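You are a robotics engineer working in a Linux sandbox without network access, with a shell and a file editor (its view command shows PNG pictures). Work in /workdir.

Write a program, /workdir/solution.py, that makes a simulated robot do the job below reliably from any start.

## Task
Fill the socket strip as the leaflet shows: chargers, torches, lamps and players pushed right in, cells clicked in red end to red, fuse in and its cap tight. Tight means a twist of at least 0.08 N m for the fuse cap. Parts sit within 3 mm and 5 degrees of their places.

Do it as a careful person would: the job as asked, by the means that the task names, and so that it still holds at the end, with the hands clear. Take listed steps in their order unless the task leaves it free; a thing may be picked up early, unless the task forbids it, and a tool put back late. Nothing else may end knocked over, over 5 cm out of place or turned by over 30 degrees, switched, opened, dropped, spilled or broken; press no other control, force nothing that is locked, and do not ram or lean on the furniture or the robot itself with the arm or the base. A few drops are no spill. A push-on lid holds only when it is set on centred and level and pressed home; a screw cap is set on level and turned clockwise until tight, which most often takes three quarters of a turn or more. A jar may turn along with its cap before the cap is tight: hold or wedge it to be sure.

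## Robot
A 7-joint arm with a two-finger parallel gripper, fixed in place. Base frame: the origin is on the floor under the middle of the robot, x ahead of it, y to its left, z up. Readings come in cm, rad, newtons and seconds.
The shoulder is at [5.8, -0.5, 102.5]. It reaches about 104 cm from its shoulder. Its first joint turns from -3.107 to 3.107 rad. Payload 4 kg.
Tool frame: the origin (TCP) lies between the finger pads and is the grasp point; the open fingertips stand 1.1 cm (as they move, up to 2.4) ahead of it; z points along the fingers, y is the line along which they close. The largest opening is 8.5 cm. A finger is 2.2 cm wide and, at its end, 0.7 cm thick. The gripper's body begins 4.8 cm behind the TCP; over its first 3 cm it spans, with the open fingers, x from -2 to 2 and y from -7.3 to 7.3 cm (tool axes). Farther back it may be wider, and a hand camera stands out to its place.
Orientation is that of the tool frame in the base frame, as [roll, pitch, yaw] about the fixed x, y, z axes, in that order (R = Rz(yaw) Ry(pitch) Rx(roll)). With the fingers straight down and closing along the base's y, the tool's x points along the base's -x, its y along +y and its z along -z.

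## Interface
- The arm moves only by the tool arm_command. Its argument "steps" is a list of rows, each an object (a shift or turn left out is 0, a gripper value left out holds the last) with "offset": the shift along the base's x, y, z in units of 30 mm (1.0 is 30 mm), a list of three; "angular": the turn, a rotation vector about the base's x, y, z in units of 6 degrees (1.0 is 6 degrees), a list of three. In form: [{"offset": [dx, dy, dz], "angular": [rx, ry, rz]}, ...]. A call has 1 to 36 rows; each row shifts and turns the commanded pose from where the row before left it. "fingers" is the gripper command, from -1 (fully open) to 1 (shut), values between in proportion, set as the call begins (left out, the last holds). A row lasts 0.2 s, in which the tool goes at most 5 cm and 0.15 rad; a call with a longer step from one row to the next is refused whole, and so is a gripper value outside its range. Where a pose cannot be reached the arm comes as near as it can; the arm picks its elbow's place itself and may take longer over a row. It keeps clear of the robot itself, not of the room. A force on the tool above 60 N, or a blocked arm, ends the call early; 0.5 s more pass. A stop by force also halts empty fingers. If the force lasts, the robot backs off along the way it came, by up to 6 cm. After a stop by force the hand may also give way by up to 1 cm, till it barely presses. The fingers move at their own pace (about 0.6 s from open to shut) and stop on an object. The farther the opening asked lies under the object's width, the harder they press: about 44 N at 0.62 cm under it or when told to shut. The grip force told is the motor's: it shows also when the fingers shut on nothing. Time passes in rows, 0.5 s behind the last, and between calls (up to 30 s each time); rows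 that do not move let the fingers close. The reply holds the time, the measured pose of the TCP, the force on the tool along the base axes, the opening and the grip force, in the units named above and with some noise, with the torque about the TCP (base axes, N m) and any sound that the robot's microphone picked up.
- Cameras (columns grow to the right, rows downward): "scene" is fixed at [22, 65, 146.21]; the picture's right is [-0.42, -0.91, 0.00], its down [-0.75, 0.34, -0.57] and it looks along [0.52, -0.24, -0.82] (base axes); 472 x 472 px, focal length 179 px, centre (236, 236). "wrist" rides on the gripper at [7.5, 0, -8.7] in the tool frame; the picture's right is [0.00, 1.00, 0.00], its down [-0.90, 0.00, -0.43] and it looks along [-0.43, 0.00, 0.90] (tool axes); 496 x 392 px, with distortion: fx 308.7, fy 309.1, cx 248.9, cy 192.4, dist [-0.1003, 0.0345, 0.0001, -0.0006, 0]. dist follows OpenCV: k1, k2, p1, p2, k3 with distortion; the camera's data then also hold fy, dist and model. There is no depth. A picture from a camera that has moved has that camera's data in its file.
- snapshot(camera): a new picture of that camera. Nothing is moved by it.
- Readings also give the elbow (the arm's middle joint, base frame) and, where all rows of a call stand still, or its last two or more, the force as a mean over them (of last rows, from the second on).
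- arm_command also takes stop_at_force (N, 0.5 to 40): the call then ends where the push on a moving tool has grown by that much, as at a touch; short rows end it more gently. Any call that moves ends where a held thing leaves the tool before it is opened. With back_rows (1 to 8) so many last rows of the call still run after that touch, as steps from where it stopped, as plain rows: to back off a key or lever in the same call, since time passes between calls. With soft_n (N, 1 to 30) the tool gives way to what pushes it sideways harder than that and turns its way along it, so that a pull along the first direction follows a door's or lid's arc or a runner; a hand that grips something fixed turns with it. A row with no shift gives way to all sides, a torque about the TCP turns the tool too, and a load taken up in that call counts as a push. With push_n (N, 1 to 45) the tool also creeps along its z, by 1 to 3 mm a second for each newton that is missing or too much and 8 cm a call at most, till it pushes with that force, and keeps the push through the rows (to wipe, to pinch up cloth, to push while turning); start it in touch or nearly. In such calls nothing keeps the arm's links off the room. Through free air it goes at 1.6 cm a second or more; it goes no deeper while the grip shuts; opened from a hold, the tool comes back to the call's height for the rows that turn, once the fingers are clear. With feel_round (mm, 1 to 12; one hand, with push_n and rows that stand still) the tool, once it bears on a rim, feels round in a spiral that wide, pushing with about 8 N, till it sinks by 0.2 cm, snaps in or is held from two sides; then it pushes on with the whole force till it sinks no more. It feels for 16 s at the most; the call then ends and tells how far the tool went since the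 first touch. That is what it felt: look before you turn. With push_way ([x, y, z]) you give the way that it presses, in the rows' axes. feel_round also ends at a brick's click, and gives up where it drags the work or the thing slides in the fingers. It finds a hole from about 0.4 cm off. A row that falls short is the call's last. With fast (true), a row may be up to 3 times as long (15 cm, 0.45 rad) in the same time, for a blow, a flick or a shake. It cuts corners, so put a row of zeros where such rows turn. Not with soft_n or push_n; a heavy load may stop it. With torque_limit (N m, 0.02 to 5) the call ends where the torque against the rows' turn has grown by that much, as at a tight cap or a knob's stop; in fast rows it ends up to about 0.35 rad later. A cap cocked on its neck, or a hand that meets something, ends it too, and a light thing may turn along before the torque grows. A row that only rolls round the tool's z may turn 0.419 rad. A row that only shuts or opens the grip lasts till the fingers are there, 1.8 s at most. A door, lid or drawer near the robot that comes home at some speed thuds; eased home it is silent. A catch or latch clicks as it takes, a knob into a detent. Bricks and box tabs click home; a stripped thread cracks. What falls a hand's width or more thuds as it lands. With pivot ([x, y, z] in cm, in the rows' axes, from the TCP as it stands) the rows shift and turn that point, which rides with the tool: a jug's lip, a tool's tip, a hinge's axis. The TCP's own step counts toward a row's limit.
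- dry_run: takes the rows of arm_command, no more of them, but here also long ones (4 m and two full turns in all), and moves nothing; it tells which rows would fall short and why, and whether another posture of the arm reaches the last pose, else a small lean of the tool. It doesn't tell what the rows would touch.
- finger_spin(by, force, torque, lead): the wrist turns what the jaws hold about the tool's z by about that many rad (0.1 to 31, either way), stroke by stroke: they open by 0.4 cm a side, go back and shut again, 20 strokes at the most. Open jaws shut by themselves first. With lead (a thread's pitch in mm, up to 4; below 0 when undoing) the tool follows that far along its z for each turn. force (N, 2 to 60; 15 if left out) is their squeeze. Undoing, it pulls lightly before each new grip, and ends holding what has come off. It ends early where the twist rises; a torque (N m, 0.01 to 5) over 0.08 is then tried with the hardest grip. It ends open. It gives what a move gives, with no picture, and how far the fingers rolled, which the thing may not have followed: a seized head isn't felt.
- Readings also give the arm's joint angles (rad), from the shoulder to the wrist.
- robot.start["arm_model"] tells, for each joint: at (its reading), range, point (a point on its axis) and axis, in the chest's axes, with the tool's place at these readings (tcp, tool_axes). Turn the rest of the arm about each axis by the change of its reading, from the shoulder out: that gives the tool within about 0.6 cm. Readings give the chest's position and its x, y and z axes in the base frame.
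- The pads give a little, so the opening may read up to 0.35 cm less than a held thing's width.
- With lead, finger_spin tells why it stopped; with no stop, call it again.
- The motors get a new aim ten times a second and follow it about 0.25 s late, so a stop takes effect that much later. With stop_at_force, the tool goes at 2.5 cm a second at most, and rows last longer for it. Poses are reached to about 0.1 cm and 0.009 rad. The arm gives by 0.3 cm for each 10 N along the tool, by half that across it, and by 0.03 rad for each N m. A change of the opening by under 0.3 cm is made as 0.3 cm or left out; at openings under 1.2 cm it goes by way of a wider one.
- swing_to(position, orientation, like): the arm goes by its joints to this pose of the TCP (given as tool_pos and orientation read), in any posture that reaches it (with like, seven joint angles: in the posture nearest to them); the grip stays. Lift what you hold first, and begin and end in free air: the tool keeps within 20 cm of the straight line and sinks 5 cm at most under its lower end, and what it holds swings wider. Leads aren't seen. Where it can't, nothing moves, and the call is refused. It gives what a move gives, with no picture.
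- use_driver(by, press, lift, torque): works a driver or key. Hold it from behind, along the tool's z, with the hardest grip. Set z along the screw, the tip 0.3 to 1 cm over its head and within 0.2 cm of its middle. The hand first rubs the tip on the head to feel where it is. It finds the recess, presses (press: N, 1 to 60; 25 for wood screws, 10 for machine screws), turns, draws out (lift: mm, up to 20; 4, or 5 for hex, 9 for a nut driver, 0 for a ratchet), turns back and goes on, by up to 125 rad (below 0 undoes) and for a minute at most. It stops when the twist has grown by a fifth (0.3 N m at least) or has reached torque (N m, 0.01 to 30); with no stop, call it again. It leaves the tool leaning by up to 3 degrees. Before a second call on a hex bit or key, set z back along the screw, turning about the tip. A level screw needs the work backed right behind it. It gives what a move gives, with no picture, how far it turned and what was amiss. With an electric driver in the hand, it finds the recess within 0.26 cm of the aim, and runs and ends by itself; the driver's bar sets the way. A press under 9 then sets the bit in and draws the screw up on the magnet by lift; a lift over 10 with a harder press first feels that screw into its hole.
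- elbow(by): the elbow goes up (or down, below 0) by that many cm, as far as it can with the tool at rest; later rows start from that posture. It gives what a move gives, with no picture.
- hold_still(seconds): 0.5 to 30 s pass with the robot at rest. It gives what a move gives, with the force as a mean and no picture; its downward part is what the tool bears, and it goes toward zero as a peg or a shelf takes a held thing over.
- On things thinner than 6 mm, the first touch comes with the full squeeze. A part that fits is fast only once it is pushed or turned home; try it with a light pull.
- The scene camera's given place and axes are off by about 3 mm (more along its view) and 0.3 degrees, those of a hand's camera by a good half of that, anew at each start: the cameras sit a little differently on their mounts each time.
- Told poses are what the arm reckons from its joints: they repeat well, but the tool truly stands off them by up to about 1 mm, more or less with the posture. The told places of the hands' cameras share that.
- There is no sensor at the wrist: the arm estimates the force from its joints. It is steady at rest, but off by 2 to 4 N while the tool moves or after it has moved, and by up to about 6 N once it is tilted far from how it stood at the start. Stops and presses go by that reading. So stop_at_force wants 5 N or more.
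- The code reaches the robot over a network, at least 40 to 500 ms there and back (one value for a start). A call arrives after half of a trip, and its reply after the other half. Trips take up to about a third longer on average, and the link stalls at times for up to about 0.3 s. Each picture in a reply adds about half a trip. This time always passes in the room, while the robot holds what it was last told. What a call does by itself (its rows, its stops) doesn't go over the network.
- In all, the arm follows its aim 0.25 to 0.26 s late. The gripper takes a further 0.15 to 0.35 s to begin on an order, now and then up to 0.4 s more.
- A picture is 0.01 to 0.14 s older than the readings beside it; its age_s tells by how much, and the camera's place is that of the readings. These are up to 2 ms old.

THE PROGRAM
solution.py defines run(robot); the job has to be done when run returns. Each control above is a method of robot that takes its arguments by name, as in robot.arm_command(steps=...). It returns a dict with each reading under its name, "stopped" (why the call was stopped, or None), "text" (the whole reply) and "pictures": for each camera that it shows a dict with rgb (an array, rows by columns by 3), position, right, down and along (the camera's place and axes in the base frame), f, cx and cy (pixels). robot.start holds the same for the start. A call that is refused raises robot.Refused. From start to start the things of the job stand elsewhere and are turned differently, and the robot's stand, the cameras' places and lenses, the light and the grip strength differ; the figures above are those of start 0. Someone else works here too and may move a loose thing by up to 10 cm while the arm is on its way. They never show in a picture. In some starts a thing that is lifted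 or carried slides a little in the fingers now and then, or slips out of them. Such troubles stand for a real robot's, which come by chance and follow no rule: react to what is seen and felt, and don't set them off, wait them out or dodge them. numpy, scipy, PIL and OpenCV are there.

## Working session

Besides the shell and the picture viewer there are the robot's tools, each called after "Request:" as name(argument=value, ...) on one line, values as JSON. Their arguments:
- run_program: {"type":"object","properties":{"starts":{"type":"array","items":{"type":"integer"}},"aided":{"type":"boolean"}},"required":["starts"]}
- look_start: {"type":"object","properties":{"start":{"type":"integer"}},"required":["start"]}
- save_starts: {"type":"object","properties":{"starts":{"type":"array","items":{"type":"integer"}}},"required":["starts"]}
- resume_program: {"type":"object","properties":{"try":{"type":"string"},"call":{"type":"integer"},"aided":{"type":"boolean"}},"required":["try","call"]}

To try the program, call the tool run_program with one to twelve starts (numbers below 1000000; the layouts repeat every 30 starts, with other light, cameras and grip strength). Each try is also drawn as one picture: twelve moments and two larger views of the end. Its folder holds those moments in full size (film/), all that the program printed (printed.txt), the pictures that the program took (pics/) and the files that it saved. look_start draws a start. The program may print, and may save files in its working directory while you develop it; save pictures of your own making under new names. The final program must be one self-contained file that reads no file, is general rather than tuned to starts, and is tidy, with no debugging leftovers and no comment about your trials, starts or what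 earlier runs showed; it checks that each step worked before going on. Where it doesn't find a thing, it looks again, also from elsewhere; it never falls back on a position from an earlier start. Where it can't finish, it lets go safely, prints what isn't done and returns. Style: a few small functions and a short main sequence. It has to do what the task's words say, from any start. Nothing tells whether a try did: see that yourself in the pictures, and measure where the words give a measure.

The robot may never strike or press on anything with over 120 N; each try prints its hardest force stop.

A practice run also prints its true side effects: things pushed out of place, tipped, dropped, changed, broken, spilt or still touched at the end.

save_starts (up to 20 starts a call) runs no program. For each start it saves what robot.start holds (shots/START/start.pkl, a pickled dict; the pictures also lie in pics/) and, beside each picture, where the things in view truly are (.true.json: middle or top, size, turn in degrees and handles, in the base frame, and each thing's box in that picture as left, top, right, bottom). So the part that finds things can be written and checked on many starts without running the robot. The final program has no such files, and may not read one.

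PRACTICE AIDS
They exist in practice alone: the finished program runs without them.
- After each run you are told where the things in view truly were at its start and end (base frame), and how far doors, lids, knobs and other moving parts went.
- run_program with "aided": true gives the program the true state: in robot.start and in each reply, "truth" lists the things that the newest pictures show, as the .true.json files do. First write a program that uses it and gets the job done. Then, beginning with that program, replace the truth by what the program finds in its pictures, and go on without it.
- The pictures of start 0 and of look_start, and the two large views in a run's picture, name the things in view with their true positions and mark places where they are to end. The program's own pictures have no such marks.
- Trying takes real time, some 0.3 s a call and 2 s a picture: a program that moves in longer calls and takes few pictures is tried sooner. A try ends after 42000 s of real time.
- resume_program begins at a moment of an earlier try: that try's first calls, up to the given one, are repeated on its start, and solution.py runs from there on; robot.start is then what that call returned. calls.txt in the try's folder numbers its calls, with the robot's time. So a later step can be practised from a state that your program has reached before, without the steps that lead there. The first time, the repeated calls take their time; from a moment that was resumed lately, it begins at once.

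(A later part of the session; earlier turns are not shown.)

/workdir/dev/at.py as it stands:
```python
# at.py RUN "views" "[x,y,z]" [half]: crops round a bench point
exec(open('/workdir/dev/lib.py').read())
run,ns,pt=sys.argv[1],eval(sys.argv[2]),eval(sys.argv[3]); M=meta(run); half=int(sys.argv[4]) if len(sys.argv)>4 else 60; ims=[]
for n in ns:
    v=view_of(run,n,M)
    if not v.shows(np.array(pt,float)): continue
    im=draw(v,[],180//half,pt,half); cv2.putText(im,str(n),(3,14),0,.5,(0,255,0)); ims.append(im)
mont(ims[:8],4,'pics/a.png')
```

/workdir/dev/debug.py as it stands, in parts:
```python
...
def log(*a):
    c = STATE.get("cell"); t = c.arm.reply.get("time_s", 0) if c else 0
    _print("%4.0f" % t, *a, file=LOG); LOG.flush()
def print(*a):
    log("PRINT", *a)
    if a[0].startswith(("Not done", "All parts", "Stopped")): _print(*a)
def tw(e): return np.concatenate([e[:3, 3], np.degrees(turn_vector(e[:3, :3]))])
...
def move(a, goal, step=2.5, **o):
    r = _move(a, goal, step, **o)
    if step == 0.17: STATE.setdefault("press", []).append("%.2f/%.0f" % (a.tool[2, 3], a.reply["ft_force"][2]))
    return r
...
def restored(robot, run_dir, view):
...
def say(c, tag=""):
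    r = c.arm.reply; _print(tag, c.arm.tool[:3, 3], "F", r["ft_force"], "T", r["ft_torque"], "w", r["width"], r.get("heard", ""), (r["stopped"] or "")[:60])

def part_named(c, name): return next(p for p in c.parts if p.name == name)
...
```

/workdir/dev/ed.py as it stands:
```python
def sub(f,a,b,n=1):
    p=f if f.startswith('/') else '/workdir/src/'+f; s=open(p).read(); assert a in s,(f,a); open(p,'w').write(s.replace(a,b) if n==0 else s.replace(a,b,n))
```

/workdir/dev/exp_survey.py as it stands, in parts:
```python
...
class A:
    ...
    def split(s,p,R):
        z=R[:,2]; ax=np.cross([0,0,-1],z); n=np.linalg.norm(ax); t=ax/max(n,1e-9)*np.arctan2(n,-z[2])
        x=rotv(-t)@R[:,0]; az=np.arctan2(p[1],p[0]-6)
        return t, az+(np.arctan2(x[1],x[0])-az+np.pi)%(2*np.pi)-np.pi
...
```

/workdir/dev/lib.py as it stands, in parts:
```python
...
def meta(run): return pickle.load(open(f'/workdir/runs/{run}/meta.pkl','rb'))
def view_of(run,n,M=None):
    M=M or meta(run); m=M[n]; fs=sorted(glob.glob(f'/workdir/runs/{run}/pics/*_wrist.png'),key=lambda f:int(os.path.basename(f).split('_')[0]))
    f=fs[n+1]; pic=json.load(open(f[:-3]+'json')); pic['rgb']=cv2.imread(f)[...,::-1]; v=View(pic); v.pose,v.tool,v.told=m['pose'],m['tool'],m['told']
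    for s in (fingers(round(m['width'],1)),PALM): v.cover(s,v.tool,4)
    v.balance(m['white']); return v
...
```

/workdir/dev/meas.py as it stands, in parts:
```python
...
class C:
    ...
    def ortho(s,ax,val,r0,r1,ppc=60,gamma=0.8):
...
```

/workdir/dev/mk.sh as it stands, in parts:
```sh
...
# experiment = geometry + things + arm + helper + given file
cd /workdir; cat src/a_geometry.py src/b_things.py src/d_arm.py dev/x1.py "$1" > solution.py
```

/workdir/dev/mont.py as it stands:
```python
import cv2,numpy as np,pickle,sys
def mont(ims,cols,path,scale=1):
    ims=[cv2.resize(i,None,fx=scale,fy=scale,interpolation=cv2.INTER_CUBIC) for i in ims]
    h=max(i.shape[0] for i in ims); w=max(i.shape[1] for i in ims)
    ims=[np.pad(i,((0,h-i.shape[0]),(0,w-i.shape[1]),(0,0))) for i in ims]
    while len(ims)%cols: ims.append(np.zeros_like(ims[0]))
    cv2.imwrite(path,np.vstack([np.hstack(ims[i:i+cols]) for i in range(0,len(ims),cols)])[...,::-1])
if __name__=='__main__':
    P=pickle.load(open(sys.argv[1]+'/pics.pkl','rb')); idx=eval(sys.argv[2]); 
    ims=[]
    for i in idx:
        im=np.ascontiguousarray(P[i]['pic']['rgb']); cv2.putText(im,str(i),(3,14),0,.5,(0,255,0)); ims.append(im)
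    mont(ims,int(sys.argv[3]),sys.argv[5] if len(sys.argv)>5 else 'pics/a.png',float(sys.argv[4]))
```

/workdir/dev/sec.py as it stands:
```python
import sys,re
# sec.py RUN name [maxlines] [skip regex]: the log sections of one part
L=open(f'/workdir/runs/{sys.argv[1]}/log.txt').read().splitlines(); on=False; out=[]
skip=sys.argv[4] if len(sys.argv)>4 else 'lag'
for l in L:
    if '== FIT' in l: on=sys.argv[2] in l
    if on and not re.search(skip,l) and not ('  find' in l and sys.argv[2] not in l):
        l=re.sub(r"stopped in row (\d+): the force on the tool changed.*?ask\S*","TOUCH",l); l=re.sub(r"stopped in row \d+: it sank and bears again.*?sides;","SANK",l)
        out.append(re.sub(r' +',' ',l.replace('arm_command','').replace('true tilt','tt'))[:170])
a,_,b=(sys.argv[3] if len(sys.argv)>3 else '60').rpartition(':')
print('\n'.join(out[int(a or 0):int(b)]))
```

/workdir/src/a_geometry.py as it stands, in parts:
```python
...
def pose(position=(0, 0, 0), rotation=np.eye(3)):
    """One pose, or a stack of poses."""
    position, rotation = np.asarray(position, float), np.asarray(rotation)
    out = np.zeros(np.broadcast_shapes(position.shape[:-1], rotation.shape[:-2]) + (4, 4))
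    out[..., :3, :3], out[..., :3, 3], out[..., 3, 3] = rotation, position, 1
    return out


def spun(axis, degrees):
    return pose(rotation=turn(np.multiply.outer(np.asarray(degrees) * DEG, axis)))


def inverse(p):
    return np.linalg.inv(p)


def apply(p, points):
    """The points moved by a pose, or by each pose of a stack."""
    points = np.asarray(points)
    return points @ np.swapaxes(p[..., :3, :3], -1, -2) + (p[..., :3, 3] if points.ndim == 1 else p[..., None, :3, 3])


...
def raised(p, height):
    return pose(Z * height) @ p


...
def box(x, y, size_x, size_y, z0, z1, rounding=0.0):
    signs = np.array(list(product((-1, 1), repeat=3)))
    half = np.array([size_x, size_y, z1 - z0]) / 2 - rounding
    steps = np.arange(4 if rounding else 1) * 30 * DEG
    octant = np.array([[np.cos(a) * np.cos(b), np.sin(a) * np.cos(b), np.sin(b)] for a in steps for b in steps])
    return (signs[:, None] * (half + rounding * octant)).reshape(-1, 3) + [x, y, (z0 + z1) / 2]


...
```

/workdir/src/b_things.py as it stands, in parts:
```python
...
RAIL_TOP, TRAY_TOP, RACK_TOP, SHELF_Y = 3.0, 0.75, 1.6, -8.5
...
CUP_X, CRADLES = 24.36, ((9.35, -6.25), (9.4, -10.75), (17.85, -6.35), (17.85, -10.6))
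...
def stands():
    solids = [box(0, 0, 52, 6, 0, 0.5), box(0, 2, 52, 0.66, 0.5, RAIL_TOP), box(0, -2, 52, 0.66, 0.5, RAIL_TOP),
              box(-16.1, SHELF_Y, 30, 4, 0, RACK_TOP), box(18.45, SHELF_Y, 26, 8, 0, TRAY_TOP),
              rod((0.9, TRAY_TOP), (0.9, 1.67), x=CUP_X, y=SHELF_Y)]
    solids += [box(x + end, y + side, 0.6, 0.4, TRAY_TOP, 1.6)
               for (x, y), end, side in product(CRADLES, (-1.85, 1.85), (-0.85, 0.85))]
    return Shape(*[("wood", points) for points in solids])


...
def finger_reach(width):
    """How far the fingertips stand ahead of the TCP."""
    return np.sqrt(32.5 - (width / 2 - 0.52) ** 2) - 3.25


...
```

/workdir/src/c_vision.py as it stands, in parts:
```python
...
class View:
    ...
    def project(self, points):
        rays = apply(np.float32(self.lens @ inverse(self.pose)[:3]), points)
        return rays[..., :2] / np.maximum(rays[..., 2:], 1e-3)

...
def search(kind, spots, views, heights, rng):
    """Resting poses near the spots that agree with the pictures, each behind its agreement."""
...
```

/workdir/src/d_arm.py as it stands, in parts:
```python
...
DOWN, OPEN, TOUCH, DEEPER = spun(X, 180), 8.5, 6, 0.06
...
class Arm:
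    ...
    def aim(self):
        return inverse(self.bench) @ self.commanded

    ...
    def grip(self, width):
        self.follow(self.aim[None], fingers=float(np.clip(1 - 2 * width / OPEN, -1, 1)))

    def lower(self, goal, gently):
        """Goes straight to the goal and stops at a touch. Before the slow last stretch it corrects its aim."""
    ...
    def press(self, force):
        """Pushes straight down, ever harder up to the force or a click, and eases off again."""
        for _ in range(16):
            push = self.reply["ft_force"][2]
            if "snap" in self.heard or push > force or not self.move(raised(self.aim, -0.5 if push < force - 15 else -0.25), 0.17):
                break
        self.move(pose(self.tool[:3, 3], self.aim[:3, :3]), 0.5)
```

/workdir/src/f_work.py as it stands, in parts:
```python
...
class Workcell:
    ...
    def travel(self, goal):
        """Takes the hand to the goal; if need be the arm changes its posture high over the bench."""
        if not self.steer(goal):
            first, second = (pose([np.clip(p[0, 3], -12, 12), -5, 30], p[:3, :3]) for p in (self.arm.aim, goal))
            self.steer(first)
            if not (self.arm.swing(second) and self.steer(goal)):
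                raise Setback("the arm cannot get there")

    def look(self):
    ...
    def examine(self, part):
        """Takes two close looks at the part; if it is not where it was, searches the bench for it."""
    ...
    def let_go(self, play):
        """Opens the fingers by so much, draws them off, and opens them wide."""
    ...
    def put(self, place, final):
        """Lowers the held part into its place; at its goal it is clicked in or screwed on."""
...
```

```bash
cd /workdir && python dev/sec.py 027_start3 "yellow torch" 150 "lag|glimpse|tap |elbow" ; echo; python dev/sec.py 027_start7 "red torch" 80 "lag|glimpse|lower True|tap |elbow"
```

```text
1314 == FIT yellow torch #636 view 152
1324 find yellow torch 0.78 at [-16.41 -14.35 1.02] tilt 89 err [-0.15 0.1 0.22] tt 85 views [153, 154]
1324 plan [-12.51 -14.77 2.98] lean 49 slant 0 yaw -7 w 2.1 askew 0 -> [-28.61 -8.5 1.6 0. 0. 0. ] 2.2s
1336 in_view 0.42 yellow torch at [-16.41 -14.35 1.02] tilt 89 err [-0.15 0.1 0.22] tt 85 view 155
1342 lower True off [ 0. 0. -0.08] 0.2 F 0.8 J [ 0.15 1.03 -0.44 1.93 -0.82 0.65 -0.56]
1345 hold 0.43 best 0.43 at 0.0 w 2.07 at [-16.4 -14.32 2.99] tilt 89 err [-0.13 0.14 0.19] tt 85 view 156
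1356 hold 0.41 best 0.41 at 0.2 w 2.07 at [-28.61 -8.46 6.59] tilt 0 err [-0.06 -0.39 -0.21] tt 9 view 157
1356 put [-28.61 -10.36 8.1 ] lean 40 slant 0 yaw 90
1361 lower False off [-0.02 -0. 0.7 ] 0.1 F -2.1 J [ 1.96 0.74 0.58 2.14 -0.61 -0.2 -0.19]
1461 press 8.80/1 8.80/6 8.79/10 8.78/16 end 9.35/-5 
1461 PRINT yellow torch: it did not go down into its place
1464 hold 0.43 best 0.44 at 0.4 w 2.07 at [-28.65 -8.5 7.29] tilt 0 err [-0.02 -0.22 -0.21] tt 7 view 158
1464 put [-28.61 -10.36 8.1 ] lean 40 slant 0 yaw 90
1469 lower False off [0.01 0.01 0.66] 0.2 F -0.5 J [ 1.87 0.72 0.45 2.13 -0.89 -0.25 0.12]
1565 press 8.75/1 8.74/5 8.73/11 8.72/14 end 9.26/-5 
1565 PRINT yellow torch: it did not go down into its place
1568 hold 0.41 best 0.41 at 0.4 w 2.07 at [-28.55 -8.49 7.23] tilt 0 err [-0.06 -0.2 -0.17] tt 5 view 159
1568 put [-28.61 -10.36 8.1 ] lean 40 slant 0 yaw 90
1573 lower False off [-0.01 -0.02 0.69] 0.2 F -1.0 J [ 1.86 0.71 0.43 2.13 -0.92 -0.27 0.14]
1610 press 8.78/7 8.76/11 8.75/15 end 8.96/-4 
1610 PRINT yellow torch: it did not go down into its place
1617 == FIT yellow torch #815 view 159
1617 == SURVEY #815
1654 #840 z 25.80 F [-0.2, -0.8, -1.9] Tz 0.06 w 8.51 {'out of reach, approached as far as the arm can': 'row 5 (row 5: joint 7 at its end (1 is at the shoulder); short b
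1675 swing True [12. -5. 30.] lean 10 slant 0 yaw 90 [-0.079, 0.593, -0.956, 1.368, -2.651, -1.21, 3.058] -> [0.478, 0.447, 0.009, 1.349, -0.061, 1.18, 0.333]
1691 find yellow torch 0.87 at [-28.54 -11.45 1.9 ] tilt 105 err [ 0.02 0.01 -0.11] tt 106 views [168, 169]
1691 plan [-29. -13.45 3.04] lean 45 slant -0 yaw -103 w 2.0 askew 8 -> [-13.61 -8.5 1.6 0. 0. 0. ] 1.7s
1702 in_view 0.64 yellow torch at [-28.54 -11.45 1.9 ] tilt 105 err [ 0.02 0.01 -0.11] tt 106 view 170
1708 lower True off [ 0.05 -0. -0.04] 0.3 F -1.6 J [1.9 0.9 0.24 2.09 1.82 0.55 0.15]
1711 hold 0.61 best 0.61 at 0.0 w 2.05 at [-28.58 -11.55 3.84] tilt 105 err [-0.09 -0.01 -0.16] tt 106 view 171
1726 hold 0.46 best 0.46 at 0.0 w 2.0 at [-13.64 -8.49 6.65] tilt 0 err [-0.08 0.03 -0.05] tt 1 view 172
1726 put [-11.97 -8.5 5.79] lean 60 slant 0 yaw 180
1731 lower True off [-0.08 -0.04 -0. ] 0.3 F 0.3 J [ 0.33 1.1 -0.17 1.58 -0.91 1.16 2.61]
1736 == FIT yellow torch #870 view 172
1744 find yellow torch 0.67 at [-13.61 -8.55 4.12] tilt 1 err [ 0.03 0.04 -0.08] tt 0 views [173, 174]
1744 plan [-13.86 -8.53 6.27] lean 10 slant -1 yaw -179 w 2.1 askew 0 -> goal 0.1s
1748 in_view 0.54 yellow torch at [-13.61 -8.55 4.12] tilt 1 err [ 0.03 0.04 -0.08] tt 0 view 175
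1755 lower True off [ 0.04 -0.04 -0.07] 0.3 F 1.8 J [ 1.31 0.79 0.34 1.62 -0.1 0.82 1.37]
1758 hold 0.57 best 0.57 at 0.0 w 2.05 at [-13.7 -8.59 6.64] tilt 0 err [-0.06 -0. -0.06] tt 0 view 176
1771 hold 0.60 best 0.60 at -0.1 w 2.05 at [ 4.39 9.46 14.61] tilt 0 err [-0.11 0.12 -0.09] tt 0 view 177
1771 put [ 4.65 9.5 12.26] lean 10 slant 0 yaw -0
1778 lower False off [-0.03 0.05 0.77] 0.4 F 3.1 J [ 0.68 1.06 0.27 0.72 -0.41 1.42 -1.24]
1794 #900 z 12.15 F [-5.2, -4.7, 25.0] Tz 0.3 w 2.05 {'heard': 'snap'}
1796 press 12.89/12 12.86/18 12.67/22 12.62/28 12.15/25 end 12.15/2 snap
1802 in_view 0.62 yellow torch at [ 4.44 9.5 10.15] tilt 0 err [-0.05 0.02 -0.05] tt 0 view 178
1806 PRINT All parts are in.
1806 END cpu 109 setbacks {'purple charger': 1, 'cell 2': 1, 'yellow torch': 2}

1153 == FIT red torch #583 view 157
1164 find red torch 0.74 at [-13.69 -12.41 0.8 ] tilt 85 err [ 0.03 0.14 -0. ] tt 85 views [158, 159]
1164 plan [-13.8 -12.82 2.27] lean 5 slant 5 yaw 94 w 6.9 askew 0 -> [ 35.5 -4.25 1.05 69.28 69.28 -69.28] 2.4s
1172 in_view 0.72 red torch at [-13.69 -12.41 0.8 ] tilt 85 err [ 0.03 0.14 -0. ] tt 85 view 160
1182 hold 0.68 best 0.68 at -0.1 w 6.87 at [-13.76 -12.3 3.87] tilt 85 err [ 0.03 0.18 -0.03] tt 85 view 161
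1189 hold 0.67 best 0.67 at 0.0 w 6.87 at [35.43 -6.77 3.08] tilt 90 err [ 0.15 0.05 -0.03] tt 91 view 162
1189 put [35.06 -6.8 2.53] lean 0 slant 0 yaw -0
1198 == FIT red torch #604 view 162
1204 find red torch 0.90 at [35.44 -6.82 0.8 ] tilt 85 err [ 0.02 0.14 -0.01] tt 85 views [163, 164]
1204 plan [35.47 -8.31 3.06] lean 35 slant 0 yaw -89 w 2.0 askew 0 -> goal 0.2s
1212 in_view 0.64 red torch at [35.44 -6.82 0.8 ] tilt 85 err [ 0.02 0.14 -0.01] tt 85 view 165
1221 hold 0.55 best 0.55 at 0.1 w 2.0 at [35.46 -6.84 2.78] tilt 85 err [-0.03 0.05 -0.02] tt 85 view 166
1238 hold 0.56 best 0.56 at -0.2 w 2.0 at [-14.7 9.57 12.73] tilt 0 err [-0.05 0.13 -0.06] tt 0 view 167
1238 put [-12.63 9.5 11.83] lean 50 slant 0 yaw 180
1242 lower False off [-0.01 0.02 0.67] 0.3 F 2.3 J [ 0.32 1.02 -0.27 1.27 -0.64 1.24 2.18]
1266 press 12.74/20 12.71/27 12.69/32 12.69/36 12.68/39 12.54/41 12.45/42 12.27/44 end 12.32/2 
1266 PRINT red torch: it did not click in
1268 hold 0.46 best 0.46 at -0.2 w 2.0 at [-14.82 9.57 12.75] tilt 0 err [-0.04 0.12 -0.34] tt 1 view 168
1268 put [-12.63 9.5 11.83] lean 50 slant 0 yaw 180
1276 #650 z 11.37 F [-2.3, -2.5, 17.6] Tz 0.29 w 2.0 {'heard': 'snap'}
1278 press 12.04/13 11.77/17 11.36/18 end 11.38/1 snap
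1283 in_view 0.50 red torch at [-14.76 9.5 10.15] tilt 0 err [-0.12 0.05 -0.04] tt 0 view 169
1290 find red torch 0.87 at [-14.78 9.55 10.2 ] tilt 0 err [-0.14 0.1 0.01] tt 0 views [170, 171]
```

```bash
cd /workdir && sed -n 444,454p runs/027_start4/calls.txt | cut -c1-200; cat dev/x.py | head -30; cat dev/build.py; cat dev/ed.py; grep -n "def " dev/meas.py
```

```text
444 840.1 s arm_command
445 841.4 s arm_command
446 842.6 s arm_command
447 843.9 s arm_command
448 845.2 s arm_command
449 846.6 s arm_command
450 846.8 s snapshot
451 850.7 s arm_command
452 850.8 s snapshot
453 853.5 s arm_command
454 853.6 s snapshot
def run(robot):
    c, steps = restored(robot, "023_start2", 19); a = c.arm
    try:
        c.travel(pose([10, -14.0, 4.6], a.aim[:3, :3])); a.move(raised(a.aim, -1.3), .5, stop_at_force=6); a.grip(3); a.move(pose([1.5,0,0]) @ a.aim); a.grip(0); a.move(pose([-3, 0, -.8]) @ a.aim); a.move(raised(a.aim, 6)); a.grip(OPEN)
        c.held.pose = None; c.held = None
        c.fit(steps[0])
        p = part_named(c, "yellow torch"); c.examine(p); old = Planner.can_take; x0 = p.middle[0]
        Planner.can_take = lambda s, at: at[0, 3] > x0 + 10
        c.shove(p); Planner.can_take = old; log("expected", p.middle); c.examine(p)
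    except Exception: log(traceback.format_exc())
import glob,sys
s=''.join(open(f).read() for f in sorted(glob.glob('/workdir/src/*.py')))
for extra in sys.argv[1:]: s+=open(f'/workdir/dev/{extra}.py').read()
open('/workdir/solution.py','w').write(s); compile(s,'solution.py','exec'); print(len(s.splitlines()),'lines')
def sub(f,a,b,n=1):
    p=f if f.startswith('/') else '/workdir/src/'+f; s=open(p).read(); assert a in s,(f,a); open(p,'w').write(s.replace(a,b) if n==0 else s.replace(a,b,n))
6:    def __init__(s,P):
9:    def proj(s,X):
13:    def ray(s,uv):
16:    def ortho(s,ax,val,r0,r1,ppc=60,gamma=0.8):
27:def load(run): return [C(P) for P in pickle.load(open(f'/workdir/runs/{run}/pics.pkl','rb'))]
28:def tri(obs):
33:def loadcal(run,x,shift=(0,0,0)):
37:def zoom(c,X,half=70,s=5,gamma=.7):
```

```bash
cd /workdir && cat > dev/ortho.py <<'E'
# ortho.py RUN view z x0 x1 y0 y1 [px/cm]: picture laid on a level plane with a cm grid
exec(open('/workdir/dev/lib.py').read())
run=sys.argv[1]; M=meta(run); ims=[]
z,x0,x1,y0,y1=map(float,sys.argv[3:8]); s=float(sys.argv[8]) if len(sys.argv)>8 else 50
for n in eval(sys.argv[2]):
    v=view_of(run,n,M); xs,ys=np.meshgrid(np.arange(x0,x1,1/s),np.arange(y1,y0,-1/s))
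    im=np.uint8(cv2.remap(v.rgb,np.float32(v.project(np.stack([xs,ys,0*xs+z],-1))),None,cv2.INTER_CUBIC).clip(0,255))
    for x in range(int(np.ceil(x0)),int(x1)+1):
        for y in range(int(np.ceil(y0)),int(y1)+1): cv2.circle(im,(int((x-x0)*s),int((y1-y)*s)),1,(0,255,0),-1)
        cv2.putText(im,str(x),(int((x-x0)*s)-6,12),0,.4,(0,255,0))
    for y in range(int(np.ceil(y0)),int(y1)+1): cv2.putText(im,str(y),(0,int((y1-y)*s)+4),0,.4,(0,255,0))
    print(n,v.pose[:3,3]); ims.append(im)
mont(ims,2,'pics/a.png')
E
python dev/ortho.py 027_start1 "[89,90]" 1.15 5.5 21.5 -12.5 -3.5 45
```

```text
89 [12.78 16.86 26.48]
90 [ 0.74 16.86 23.39]
```

View /workdir/pics/a.png

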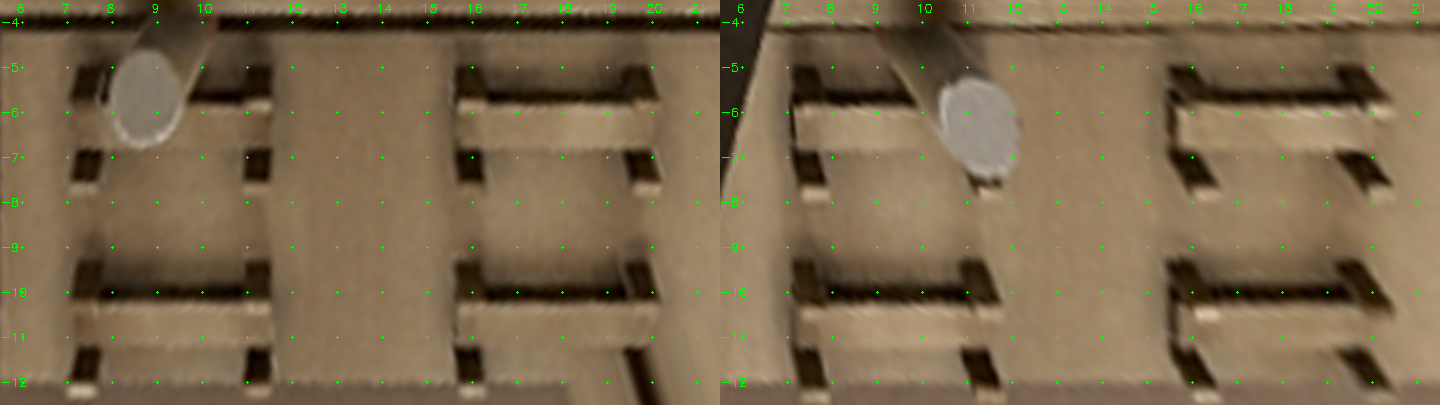

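```bash
cd /workdir && cp -r src src_old8 && python - <<'E'
import sys; sys.path.insert(0,'dev')
from ed import sub
sub('b_things.py','''    solids += [box(x + end, y + side, 0.6, 0.4, TRAY_TOP, 1.6)''','''    solids += [box(x, y, 4.3, 1.0, TRAY_TOP, 1.15) for x, y in CRADLES]
    solids += [box(x + end, y + side, 0.6, 0.4, TRAY_TOP, 1.6)''')
E
cat > dev/x.py <<'E'
def run(robot):
    c, steps = restored(robot, "027_start4", 95); a = c.arm
    try:
        p = part_named(c, "cell 4"); c.held = None
        c.examine(p)
        c.travel(pose([11.08, 8, 14]) @ spun(Z, 180) @ DOWN); a.grip(0)
        a.lower(pose([11.08, 8, 7.47 + .72 + finger_reach(0) - .3]) @ spun(Z, 180) @ DOWN, 1.0); say(c, "touch")
        a.heard = ""; a.press(30); say(c, "pressed")
        a.move(raised(a.aim, 3)); a.grip(OPEN); c.examine(p)
    except Exception: log(traceback.format_exc())
E
python dev/build.py debug x
```

```text
1726 lines
```

Request:
resume_program(try="027_start4", call=449, aided=true)

```text
start 4: the program ran to its end; ended at 874 s after 17 calls; force stops 0; side effects: none; picture: runs/028_start4/film.png
truly, at the start (base frame, cm): black usb charger middle [57.7, -6.5, 76.7], turned 4.0 degrees; red usb torch middle [40.9, 3.1, 73.6], turned -154.0 degrees; green usb lamp middle [47.5, 16.5, 77.7], turned -90.0 degrees; teal cell charger middle [56.0, -32.9, 76.9], turned -90.0 degrees; rechargeable cell middle [49.8, -21.5, 74.9], turned -90.0 degrees; rechargeable cell middle [45.3, -22.4, 74.9], turned 92.0 degrees; white usb charger middle [59.2, 19.2, 75.4], turned 166.0 degrees; blue usb player middle [47.5, -3.5, 76.9], turned -90.0 degrees; yellow usb torch middle [51.1, 12.0, 73.8], turned -84.0 degrees; purple cell charger middle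 [57.8, 1.6, 76.9], turned 25.0 degrees; rechargeable cell middle [49.6, -30.0, 74.9], turned 90.0 degrees; rechargeable cell middle [45.4, -30.0, 74.9], turned -90.0 degrees; grey usb charger middle [56.0, -22.6, 76.7], turned -90.0 degrees; pink usb player middle [47.5, -8.5, 76.9], turned -90.0 degrees; orange usb lamp middle [47.5, 6.5, 77.7], turned -90.0 degrees; fuse cap middle [52.5, -43.9, 74.5], turned 174.0 degrees
truly, at the end (base frame, cm): black usb charger middle [65.5, 1.2, 77.7], turned -90.0 degrees; red usb torch middle [40.9, 3.1, 73.6], turned -154.0 degrees; green usb lamp middle [47.5, 16.5, 77.7], turned -90.0 degrees; teal cell charger middle [65.5, -6.9, 77.9], turned -90.0 degrees; rechargeable cell middle [67.0, -23.3, 80.5], turned -90.0 degrees; rechargeable cell middle [64.0, -23.3, 80.5], turned -90.0 degrees; white usb charger middle [65.5, -15.2, 77.7], turned -90.0 degrees; blue usb player middle [47.5, -3.5, 76.9], turned -90.0 degrees; yellow usb torch middle [51.1, 12.0, 73.8], turned -84.0 degrees; purple cell charger middle [65.5, -23.3, 77.9], turned -90.0 degrees; grey usb charger middle [65.5, -31.6, 77.7], turned -90.0 degrees; pink usb player middle [47.5, -8.5, 76.9], turned -90.0 degrees; orange usb lamp middle [47.5, 6.5, 77.7], turned -90.0 degrees; fuse cap middle [65.5, 10.2, 78.1], turned -117.0 degrees; leaflet middle [85.6, -2.8, 86.3], turned -81.0 degrees; hanger arm middle [68.7, -51.1, 73.9], turned 0.0 degrees
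touch [11.06  8.08 11.12] F [1.0, 1.3, 2.7] T [-0.09, 0.13, -0.05] w 0.0  stopped in row 6: the force on the tool changed by as much a
pressed [11.02  8.11 10.55] F [0.3, 1.3, 2.7] T [-0.02, 0.14, -0.07] w 0.0
```

```bash
cd /workdir && cat runs/028_start4/log.txt | cut -c1-200; python dev/endpos.py 027_start0 027_start1 027_start3 027_start4 027_start5 027_start7; cat dev/endpos.py
```

```text
 852   find cell 4 0.70 at [11.25  8.13  7.46] tilt 90 err [ 0.08  0.14 -0.44] true tilt 15 views [0, 1]
 862       lower False off [-0.02  0.08  0.8 ] 0.1 F 2.7 J [-0.57  0.98 -0.46  1.04  0.4   1.2   1.72]
 863       #10 arm_command z 10.53 F [-0.8, 2.5, 8.3] Tz -0.1 w 0.0  {'heard': 'snap'}
 865       press 10.91/5 10.53/8 end 10.55/3 snap
 874   find cell 4 0.84 at [11.1   8.04  7.46] tilt 90 err [-0.07  0.05 -0.04] true tilt 14 views [2, 3]
027_start0  red(-0.01,0.14,5.5 t3) gre(0.01,0.00,6.1 t1) blu(-0.01,-0.00,5.3 t2) yel(0.08,0.21,5.5 t4) pin(-0.01,-0.00,5.3 t1) ora(0.01,0.00,6.1 t0)
027_start1  red(-0.01,0.00,5.5 t0) gre(0.09,0.07,6.1 t2) blu(-0.01,0.00,5.3 t0) yel(0.01,-0.00,5.5 t1) pin(-0.01,0.00,5.3 t0) ora(0.01,-0.00,6.1 t0)
027_start3  red(-0.01,0.00,5.5 t0) gre(0.01,-0.00,6.1 t0) blu(-0.01,0.00,5.3 t0) yel(-0.06,0.07,5.5 t0) pin(-0.01,0.00,5.3 t0) ora(-0.13,-0.00,6.1 t0)
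027_start4  red(-0.00,-0.00,5.5 t0) gre(0.10,0.00,6.1 t2) blu(-0.00,-0.00,5.3 t0) yel(-0.00,0.00,5.5 t0) pin(-0.00,-0.00,5.3 t0) ora(-0.00,0.00,6.1 t0)
027_start5  red(0.06,0.07,5.5 t0) gre(0.23,0.07,6.1 t3) blu(-0.01,-0.00,5.3 t0) yel(0.02,0.00,5.5 t1) pin(-0.01,-0.00,5.3 t0) ora(0.09,0.07,6.1 t2)
027_start7  red(-0.02,0.14,5.5 t0) gre(-0.06,0.07,6.1 t1) blu(-0.02,0.00,5.3 t0) yel(0.01,0.00,5.5 t0) pin(-0.02,0.00,5.3 t0) ora(-0.06,0.07,6.1 t1)
# endpos.py RUN... : true end places of the gadgets and cells against their chargers (aided runs)
exec(open('/workdir/dev/lib.py').read())
for run in sys.argv[1:]:
    m=meta(run)[-1]; B=inverse(m['bench']); T={t['name'].split()[0]:t for t in m['truth']}; s=''
    for host,pair in PORTS.items():
        for c,x in zip(pair,PORT_X):
            d=apply(B,T[c]['centre'])-apply(B,T[host]['centre'])-[x,0,0]; s+=' %s(%.2f,%.2f,%.1f t%d)'%(c[:3],*d,T[c]['tilt'])
    print(run,s)
```

```bash
cd /workdir && cat > dev/tilts.py <<'E'
import sys,re
for run in sys.argv[1:]:
    L=open(f'/workdir/runs/{run}/log.txt').read().splitlines(); name=''; out=[]
    for i,l in enumerate(L):
        if '== FIT' in l: name=' '.join(l.split()[3:5]); taps=0; press=''
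        if not re.search('torch|lamp|player',name): continue
        if '  hold' in l: hold=re.search(r'err (\[.*?\]) true tilt (\d+)',l)
        if '  put' in l: put=l[10:]
        if ' tap ' in l: taps+=1
        if 'lower' in l: low=re.search(r'off (\[.*?\])',l)[1]
        if ' press ' in l: press=l.split('press')[1]
        if 'in_view' in l and 'snap' in press:
            m=re.search(r'err (\[.*?\]) true tilt (\d+)',l)
            print(run[-7:],name[:8],re.sub(' +',' ',put.split(']')[1]),'| hold',re.sub(' +',' ',hold[1]),hold[2],'| taps',taps,'|',' '.join(press.split()[-5:-1]),'|',re.sub(' +',' ',m[1]),'TILT',m[2]); press=''
E
python dev/tilts.py 027_start0 027_start1 027_start4 027_start5 027_start7 | cut -c5-200
```

```text
rt0 blue pla  lean 10 slant 0 yaw 90 | hold [ 0. -0.04 0.01] 1 | taps 4 | 14.29/29 13.80/25 end 13.81/2 | [ 0.02 0.01 -0.05] TILT 0
rt0 red torc  lean 20 slant 0 yaw 90 | hold [ 0.03 -0. -0.06] 2 | taps 5 | 14.80/24 14.35/24 end 14.37/-1 | [ 0.03 -0.11 -0.05] TILT 3
rt0 green la  lean 10 slant 0 yaw 90 | hold [-0.01 0.11 -0.02] 1 | taps 3 | 16.32/19 15.81/19 end 15.81/2 | [ 0. 0.02 -0.05] TILT 1
rt0 pink pla  lean 10 slant 0 yaw 90 | hold [-0. 0.06 -0.02] 1 | taps 3 | 13.01/16 12.34/16 end 12.34/1 | [ 0.02 -0.01 -0.05] TILT 1
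rt0 orange l  lean 10 slant 0 yaw 90 | hold [-0.07 0.02 -0.14] 0 | taps 3 | 15.81/19 15.34/18 end 15.34/2 | [-0.01 -0.01 -0.05] TILT 0
rt0 yellow t  lean 10 slant 0 yaw 90 | hold [-0.01 -0. -0.05] 1 | taps 3 | 15.25/22 14.89/26 end 14.89/3 | [-0.08 -0.21 -0.05] TILT 4
rt1 blue pla  lean 0 slant 0 yaw -180 | hold [ 0.04 0.01 -0.1 ] 0 | taps 3 | 12.70/16 12.27/18 end 12.27/2 | [-0.04 0.03 -0.05] TILT 0
rt1 red torc  lean 0 slant 0 yaw 180 | hold [-0.06 -0.01 -0.02] 0 | taps 3 | 12.79/8 12.35/10 end 12.35/0 | [-0.04 0.01 -0.05] TILT 0
rt1 green la  lean 0 slant 0 yaw -180 | hold [-0.02 -0.01 0.02] 0 | taps 4 | 12.71/21 12.24/22 end 12.24/3 | [-0.14 -0.06 -0.05] TILT 2
rt1 pink pla  lean 10 slant 0 yaw 90 | hold [-0.02 0.04 0.01] 1 | taps 3 | 12.80/24 12.20/22 end 12.20/1 | [ 0.02 -0.02 -0.05] TILT 0
rt1 orange l  lean 10 slant 0 yaw 90 | hold [-0.01 0.11 -0.09] 0 | taps 3 | 15.85/7 15.37/8 end 15.37/-1 | [-0.08 0.06 -0.05] TILT 0
rt1 yellow t  lean 40 slant 0 yaw 0 | hold [0.09 0.04 0.11] 0 | taps 4 | 14.98/11 14.32/12 end 14.33/2 | [-0.07 0.04 -0.05] TILT 1
rt4 blue pla  lean 10 slant 0 yaw -0 | hold [-0.01 0.04 -0.02] 1 | taps 3 | 13.01/16 12.34/12 end 12.34/3 | [-0.02 0.03 -0.05] TILT 0
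rt4 red torc  lean 0 slant 0 yaw 180 | hold [ 0.06 0.01 -0.04] 0 | taps 3 | 12.98/22 12.25/21 end 12.26/4 | [ 0.08 0.05 -0.04] TILT 1
rt4 green la  lean 0 slant 0 yaw -0 | hold [ 0.04 0.03 -0.03] 2 | taps 4 | 12.93/19 12.25/18 end 12.26/2 | [-0.12 0.05 -0.05] TILT 2
rt4 pink pla  lean 0 slant 0 yaw 0 | hold [-0.02 0.06 0.01] 0 | taps 3 | 12.67/31 12.19/29 end 12.19/2 | [-0.02 -0. -0.05] TILT 0
rt4 orange l  lean 0 slant 0 yaw -0 | hold [ 0.02 0.05 -0.02] 0 | taps 3 | 12.69/12 12.22/12 end 12.22/3 | [-0.02 -0.01 -0.05] TILT 0
rt4 yellow t  lean 40 slant 0 yaw 180 | hold [0.03 0.07 0.05] 0 | taps 3 | 12.59/22 12.18/24 end 12.20/2 | [-0.02 0.02 -0.05] TILT 0
rt5 blue pla  lean 0 slant 0 yaw -180 | hold [ 0.15 -0. 0.05] 1 | taps 4 | 12.79/24 12.29/24 end 12.29/2 | [ 0.13 -0. -0.05] TILT 0
rt5 red torc  lean 50 slant 0 yaw 180 | hold [ 0.05 -0.02 0.07] 0 | taps 3 | 12.52/23 11.84/21 end 11.86/6 | [ 0.07 -0.05 -0.05] TILT 0
rt5 green la  lean 0 slant 0 yaw 180 | hold [ 0.1 -0.05 0.05] 0 | taps 4 | 12.99/14 12.34/14 end 12.35/4 | [-0.1 -0.06 -0.05] TILT 3
rt5 pink pla  lean 0 slant 0 yaw -0 | hold [ 0.27 -0.03 0.05] 0 | taps 3 | 12.96/20 12.25/21 end 12.25/6 | [ 0.06 -0.1 -0.04] TILT 0
rt5 orange l  lean 0 slant 0 yaw -0 | hold [-0.07 -0.06 -0.01] 0 | taps 3 | 12.77/15 12.30/18 end 12.31/4 | [-0.04 -0.17 -0.04] TILT 2
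rt5 yellow t  lean 40 slant 0 yaw 180 | hold [ 0.02 -0.05 0.13] 0 | taps 3 | 12.69/24 12.21/26 end 12.23/4 | [ 0.04 -0.08 -0.05] TILT 1
rt7 blue pla  lean 10 slant 0 yaw -180 | hold [0.07 0.06 0.07] 0 | taps 3 | 12.72/13 12.28/12 end 12.28/-2 | [ 0.02 0.05 -0.05] TILT 0
rt7 red torc  lean 50 slant 0 yaw 180 | hold [-0.04 0.12 -0.34] 1 | taps 4 | 11.77/17 11.36/18 end 11.38/1 | [-0.12 0.05 -0.04] TILT 0
rt7 green la  lean 0 slant 0 yaw 180 | hold [-0.03 0.09 0.04] 2 | taps 3 | 13.16/21 12.46/17 end 12.46/1 | [-0. 0.05 -0.04] TILT 1
rt7 pink pla  lean 0 slant 0 yaw 0 | hold [-0.05 0.09 0.06] 1 | taps 3 | 12.92/13 12.24/12 end 12.24/1 | [-0.05 -0.02 -0.05] TILT 0
rt7 orange l  lean 0 slant 0 yaw 180 | hold [0.03 0.06 0.06] 1 | taps 4 | 12.82/23 12.34/23 end 12.35/2 | [ 0.06 -0.02 -0.05] TILT 1
rt7 yellow t  lean 40 slant 0 yaw -180 | hold [ 0.04 0.07 -0.04] 1 | taps 3 | 12.73/14 12.07/12 end 12.08/2 | [-0.01 0.05 -0.04] TILT 0
```

```bash
cd /workdir; python dev/sec.py 027_start0 "yellow torch" 40 "lag|glimpse"; grep -n snapshot runs/027_start0/calls.txt | tail -4
```

```text
 895 == FIT yellow torch #527 view 116
 904 find yellow torch 0.81 at [-24.06 -5.08 0.8 ] tilt 85 err [0.04 0.03 0. ] tt 85 views [117, 118]
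 904 plan [-23.93 -5.07 2.27] lean 5 slant -5 yaw 92 w 6.9 askew 0 -> [ 35.25 3.5 1.05 -127.28 0. 127.28] 1.7s
 909 in_view 0.68 yellow torch at [-24.06 -5.08 0.8 ] tilt 85 err [0.04 0.03 0. ] tt 85 view 119
 914 lower True off [-0.05 -0.01 -0.02] 0.2 F 1.2 J [ 1.15 1.08 -0.22 1.06 0.14 0.98 -0.51]
 917 hold 0.56 best 0.56 at -0.1 w 6.91 at [-24.17 -5.15 3.72] tilt 85 err [ 0.01 0.02 -0.08] tt 85 view 120
 925 hold 0.61 best 0.61 at 0.0 w 6.91 at [32.65 3.59 3.09] tilt 90 err [-0.02 0.08 -0.01] tt 90 view 121
 925 put [32.7 3.59 2.59] lean 0 slant -0 yaw 90
 929 lower True off [ 0.01 0.09 -0. ] 0.2 F 1.0 J [ 0.36 1.27 -0.2 0.6 0.19 1.28 0.31]
 932 == FIT yellow torch #548 view 121
 937 find yellow torch 0.84 at [32.73 3.49 0.8 ] tilt 85 err [-0.01 0.04 -0. ] tt 85 views [122, 123]
 937 plan [30.08 3.47 2.99] lean 25 slant 0 yaw 0 w 2.1 askew 0 -> [-8.61 -8.5 1.6 0. 0. 0. ] 1.7s
 945 in_view 0.72 yellow torch at [32.73 3.49 0.8 ] tilt 85 err [-0.01 0.04 -0. ] tt 85 view 124
 950 lower True off [ 0.01 0.05 -0.02] 0.2 F 1.7 J [ 0.76 1.17 0.33 0.94 0.15 0.99 -1.5 ]
 953 hold 0.59 best 0.59 at 0.2 w 2.08 at [32.71 3.51 2.75] tilt 85 err [-0.03 0.07 -0.05] tt 85 view 125
 959 hold 0.48 best 0.48 at 0.0 w 2.08 at [-8.57 -8.35 6.6 ] tilt 0 err [-0.1 0.06 0. ] tt 1 view 126
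 959 put [-6.67 -8.5 6.97] lean 60 slant 0 yaw -0
 964 lower True off [-0.05 0.01 0.03] 0.2 F 0.6 J [ 0.28 1.17 -0.49 1.45 -0.68 1. -0.83]
 968 == FIT yellow torch #569 view 126
 974 find yellow torch 0.78 at [-8.57 -8.57 4.11] tilt 0 err [ 0.05 -0.02 0.01] tt 0 views [127, 128]
 974 plan [-8.54 -8.94 8.96] lean 10 slant -0 yaw 90 w 2.1 askew 0 -> goal 0.1s
 979 in_view 0.54 yellow torch at [-8.57 -8.57 4.11] tilt 0 err [ 0.05 -0.02 0.01] tt 0 view 129
 984 lower True off [-0.02 0.01 -0.12] 0.2 F 0.1 J [ 1.01 0.72 -0.15 1.63 0.25 0.65 -0.52]
 987 hold 0.46 best 0.46 at 0.0 w 2.08 at [-8.58 -8.49 6.61] tilt 0 err [-0.03 -0.01 -0.08] tt 0 view 130
 992 hold 0.50 best 0.50 at -0.1 w 2.08 at [ 4.36 9.56 12.55] tilt 0 err [-0.01 -0. -0.05] tt 1 view 131
 992 put [ 4.44 9.11 14.99] lean 10 slant 0 yaw 90
 996 lower False off [-0.04 0.03 0.76] 0.3 F 2.6 J [ 0.76 0.99 -0.19 0.81 0.18 1.18 -0.12]
 999 tap [4.44 8.86] z 15.71 F 6.3
1001 tap [4.44 9.36] z 15.82 F 8.3
1004 tap [4.44 9.11] z 15.69 F 6.2
1009 #596 z 14.89 F [0.3, -1.0, 25.8] Tz 0.21 w 2.08 {'heard': 'snap'}
1012 press 15.64/12 15.56/15 15.33/18 15.25/22 14.89/26 end 14.89/3 snap
1015 in_view 0.41 yellow torch at [ 4.44 9.5 10.15] tilt 0 err [-0.08 -0.21 -0.05] tt 4 view 132
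1020 find yellow torch 0.53 at [ 4.45 9.62 10.22] tilt 1 err [-0.06 -0.09 0.02] tt 4 views [133, 134]
1024 PRINT All parts are in.
1024 END cpu 72 setbacks {}
583:583 991.6 s snapshot
601:601 1015.5 s snapshot
603:603 1017.5 s snapshot
605:605 1020.2 s snapshot
```

```bash
cd /workdir && sed -n 588,597p runs/027_start0/calls.txt | tr '\n' ';'; cat > dev/x.py <<'E'
def run(robot):
    c, steps = restored(robot, "027_start0", 131); a = c.arm; p = c.held
    def tell(tag):
        c.look(); t = [t for t in TRUTH["last"] if t["name"].startswith("yellow")][0]
        log(tag, "tool", a.tool[:3, 3], "rot", tw(a.tool @ inverse(tool))[3:], "F", a.bench[:3, :3].T @ a.reply["ft_force"], "true", apply(inverse(a.bench), t["centre"]), t["tilt"], a.heard)
    try:
        tool = pose([4.44, 9.11, 14.99]) @ spun(X, 10) @ spun(Z, 90) @ DOWN
        tell("start")
        a.commanded = raised(tool, .76 - .5); first = a.tool
        for _ in range(16):
            push = a.reply["ft_force"][2]
            if "snap" in a.heard or push > 42 or not a.move(raised(a.aim, -0.5 if push < 27 else -0.25), 0.17): break
            tell("press")
        a.move(pose([*tool[:2, 3], a.tool[2, 3]], a.aim[:3, :3]), 0.5); tell("unloaded nominal")
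        for dy in (-.2, -.4, -.6, -.9, -1.2, 0, .3, .6, .9, 1.2, 0):
            a.move(pose([tool[0, 3], tool[1, 3] + dy, a.aim[2, 3]], a.aim[:3, :3]), 0.5); tell("dy %.1f" % dy)
        c.let_go(.45); tell("released")
    except Exception: log(traceback.format_exc())
E
python dev/build.py debug x
```

```text
588 1000.0 s arm_command;589 1001.4 s arm_command;590 1002.8 s arm_command;591 1004.2 s arm_command;592 1005.3 s arm_command;593 1006.5 s arm_command;594 1007.7 s arm_command;595 1008.9 s arm_command;596 1010.0 s arm_command;597 1011.6 s arm_command;1734 lines
```

```bash
cd /workdir && sed -i 's/a.commanded = raised(tool, .76 - .5)/a.commanded = a.bench @ raised(tool, .76 - .5)/' dev/x.py && python dev/build.py debug x
```

```text
1734 lines
```

Request:
resume_program(try="027_start0", call=591, aided=true)

```text
start 0: the program ran to its end; ended at 1028 s after 39 calls; force stops 0; side effects: none; picture: runs/029_start0/film.png
truly, at the start (base frame, cm): fuse middle [55.9, 25.5, 75.1], turned -45.0 degrees; black usb charger middle [44.7, 48.7, 76.7], turned -45.0 degrees; red usb torch middle [29.0, 52.3, 77.1], turned -45.0 degrees; green usb lamp middle [18.4, 62.9, 77.7], turned -45.0 degrees; teal cell charger middle [64.0, 33.7, 76.7], turned -16.0 degrees; rechargeable cell middle [46.9, 37.7, 74.9], turned -45.0 degrees; rechargeable cell middle [43.6, 34.5, 74.9], turned 135.0 degrees; white usb charger middle [30.0, 63.4, 76.7], turned -45.0 degrees; blue usb player middle [32.5, 48.8, 76.9], turned -45.0 degrees; yellow usb torch middle [24.0, 62.2, 73.8], turned -44.0 degrees; purple cell charger middle [37.2, 56.1, 76.9], turned -45.0 degrees; rechargeable cell middle [52.7, 31.6, 74.9], turned 135.0 degrees; rechargeable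 cell middle [49.8, 28.6, 74.9], turned -45.0 degrees; grey usb charger middle [52.0, 41.3, 76.7], turned -45.0 degrees; pink usb player middle [36.0, 45.3, 76.9], turned -45.0 degrees; orange usb lamp middle [25.4, 55.9, 77.7], turned -45.0 degrees
truly, at the end (base frame, cm): black usb charger middle [41.9, 64.9, 77.7], turned -45.0 degrees; red usb torch middle [41.0, 66.0, 83.2], turned -45.0 degrees; green usb lamp middle [42.9, 63.9, 83.8], turned -45.0 degrees; teal cell charger middle [47.6, 59.2, 77.9], turned -45.0 degrees; rechargeable cell middle [48.7, 60.2, 80.5], turned -45.0 degrees; rechargeable cell middle [46.6, 58.1, 80.6], turned -45.0 degrees; white usb charger middle [53.5, 53.3, 77.7], turned -45.0 degrees; blue usb player middle [52.4, 54.3, 83.0], turned -45.0 degrees; yellow usb torch middle [54.5, 52.3, 83.3], turned -45.0 degrees; purple cell charger middle [59.2, 47.5, 77.9], turned -45.0 degrees; rechargeable cell middle [60.3, 48.6, 80.5], turned -45.0 degrees; rechargeable cell middle [58.2, 46.5, 80.5], turned -45.0 degrees; grey usb charger middle [65.1, 41.7, 77.7], turned -45.0 degrees; pink usb player middle [64.1, 42.7, 83.0], turned -45.0 degrees; orange usb lamp middle [66.1, 40.7, 83.8], turned -45.0 degrees; fuse cap middle [35.5, 71.2, 78.1], turned -114.0 degrees
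```

```bash
cd /workdir && cat runs/029_start0/log.txt | sed 's/  */ /g' | cut -c1-200
```

```text
1004 start tool [ 4.47 9.14 15.69] rot [ 0.02 0.03 -0.24] F [0.78 0.64 6.2 ] true [ 4.44 9.49 10.9 ] 0 
1006 press tool [ 4.48 9.13 15.61] rot [ 0.2 -0.04 -0.25] F [ 0.78 -0.63 11.3 ] true [ 4.44 9.49 10.9 ] 0 
1007 press tool [ 4.46 9.27 15.57] rot [ 0.6 0.08 -0.28] F [ 0.78 -0.49 15. ] true [ 4.44 9.64 10.8 ] 1 
1008 press tool [ 4.46 9.37 15.32] rot [ 0.88 -0.03 -0.36] F [ 0.92 -0.92 17.9 ] true [ 4.44 9.64 10.6 ] 3 
1009 press tool [ 4.47 9.49 15.25] rot [ 1.23 0.08 -0.34] F [ 0.49 -0.07 21.3 ] true [ 4.52 9.71 10.5 ] 4 
1009 #10 arm_command z 14.88 F [-0.2, -0.9, 24.5] Tz 0.14 w 2.08 {'heard': 'snap'}
1011 press tool [ 4.45 9.52 14.88] rot [ 1.57 0.08 -0.34] F [ 0.49 -0.78 24.5 ] true [ 4.52 9.71 10.2 ] 5 snap
1012 unloaded nominal tool [ 4.48 9.23 14.9 ] rot [ 0.37 -0.04 -0.19] F [0.35 4.46 2. ] true [ 4.44 9.49 10.2 ] 1 snap
1013 dy -0.2 tool [ 4.46 9.03 14.92] rot [ 0.31 -0.04 -0.19] F [0.56 4.67 0.9 ] true [ 4.52 9.42 10.2 ] 0 snap
1014 dy -0.4 tool [ 4.48 8.85 14.88] rot [ 0.37 -0.04 -0.19] F [0.63 5.3 0.9 ] true [ 4.44 9.35 10.2 ] 2 snap
1015 dy -0.6 tool [ 4.49 8.63 14.89] rot [ 0.37 0.08 -0.17] F [-0.57 5.66 0.6 ] true [ 4.45 9.21 10.2 ] 4 snap
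1016 dy -0.9 tool [ 4.5 8.44 14.91] rot [ 0.48 0.08 -0.28] F [-0.43 7.78 0.1 ] true [ 4.45 9.07 10.3 ] 6 snap
1017 dy -1.2 tool [ 4.44 8.34 14.93] rot [ 0.77 0.02 -0.35] F [ 0.06 12.37 -1.5 ] true [ 4.45 9.07 10.3 ] 6 snap
1018 dy 0.0 tool [ 4.49 8.87 14.92] rot [-0.61 0.03 -0.24] F [ 0.43 -1.55 3.4 ] true [ 4.44 9.35 10.3 ] 3 snap
1019 dy 0.3 tool [ 4.49 9.2 14.94] rot [-0.61 0.03 -0.24] F [ 0.78 -1.2 3.2 ] true [ 4.52 9.57 10.3 ] 0 snap
1020 dy 0.6 tool [ 4.49 9.44 14.93] rot [-0.72 0.03 -0.24] F [ 0.43 -2.54 3.2 ] true [ 4.52 9.71 10.3 ] 2 snap
1021 dy 0.9 tool [ 4.5 9.72 14.92] rot [-0.72 0.03 -0.24] F [ 0.64 -2.47 3.1 ] true [ 4.52 9.85 10.3 ] 5 snap
1022 dy 1.2 tool [ 4.51 9.88 14.91] rot [-1.01 -0.04 -0.25] F [ 1.14 -7.49 4.3 ] true [ 4.44 9.92 10.3 ] 6 snap
1023 dy 0.0 tool [ 4.49 9.18 14.94] rot [ 0.37 -0.03 -0.25] F [0.77 5.02 0.2 ] true [ 4.44 9.49 10.3 ] 2 snap
1027 released tool [ 4.46 9.03 17.9 ] rot [-0.09 -0.21 -0.28] F [ 0.42 2.12 -0.7 ] true [ 4.44 9.49 10.3 ] 2 snap
```

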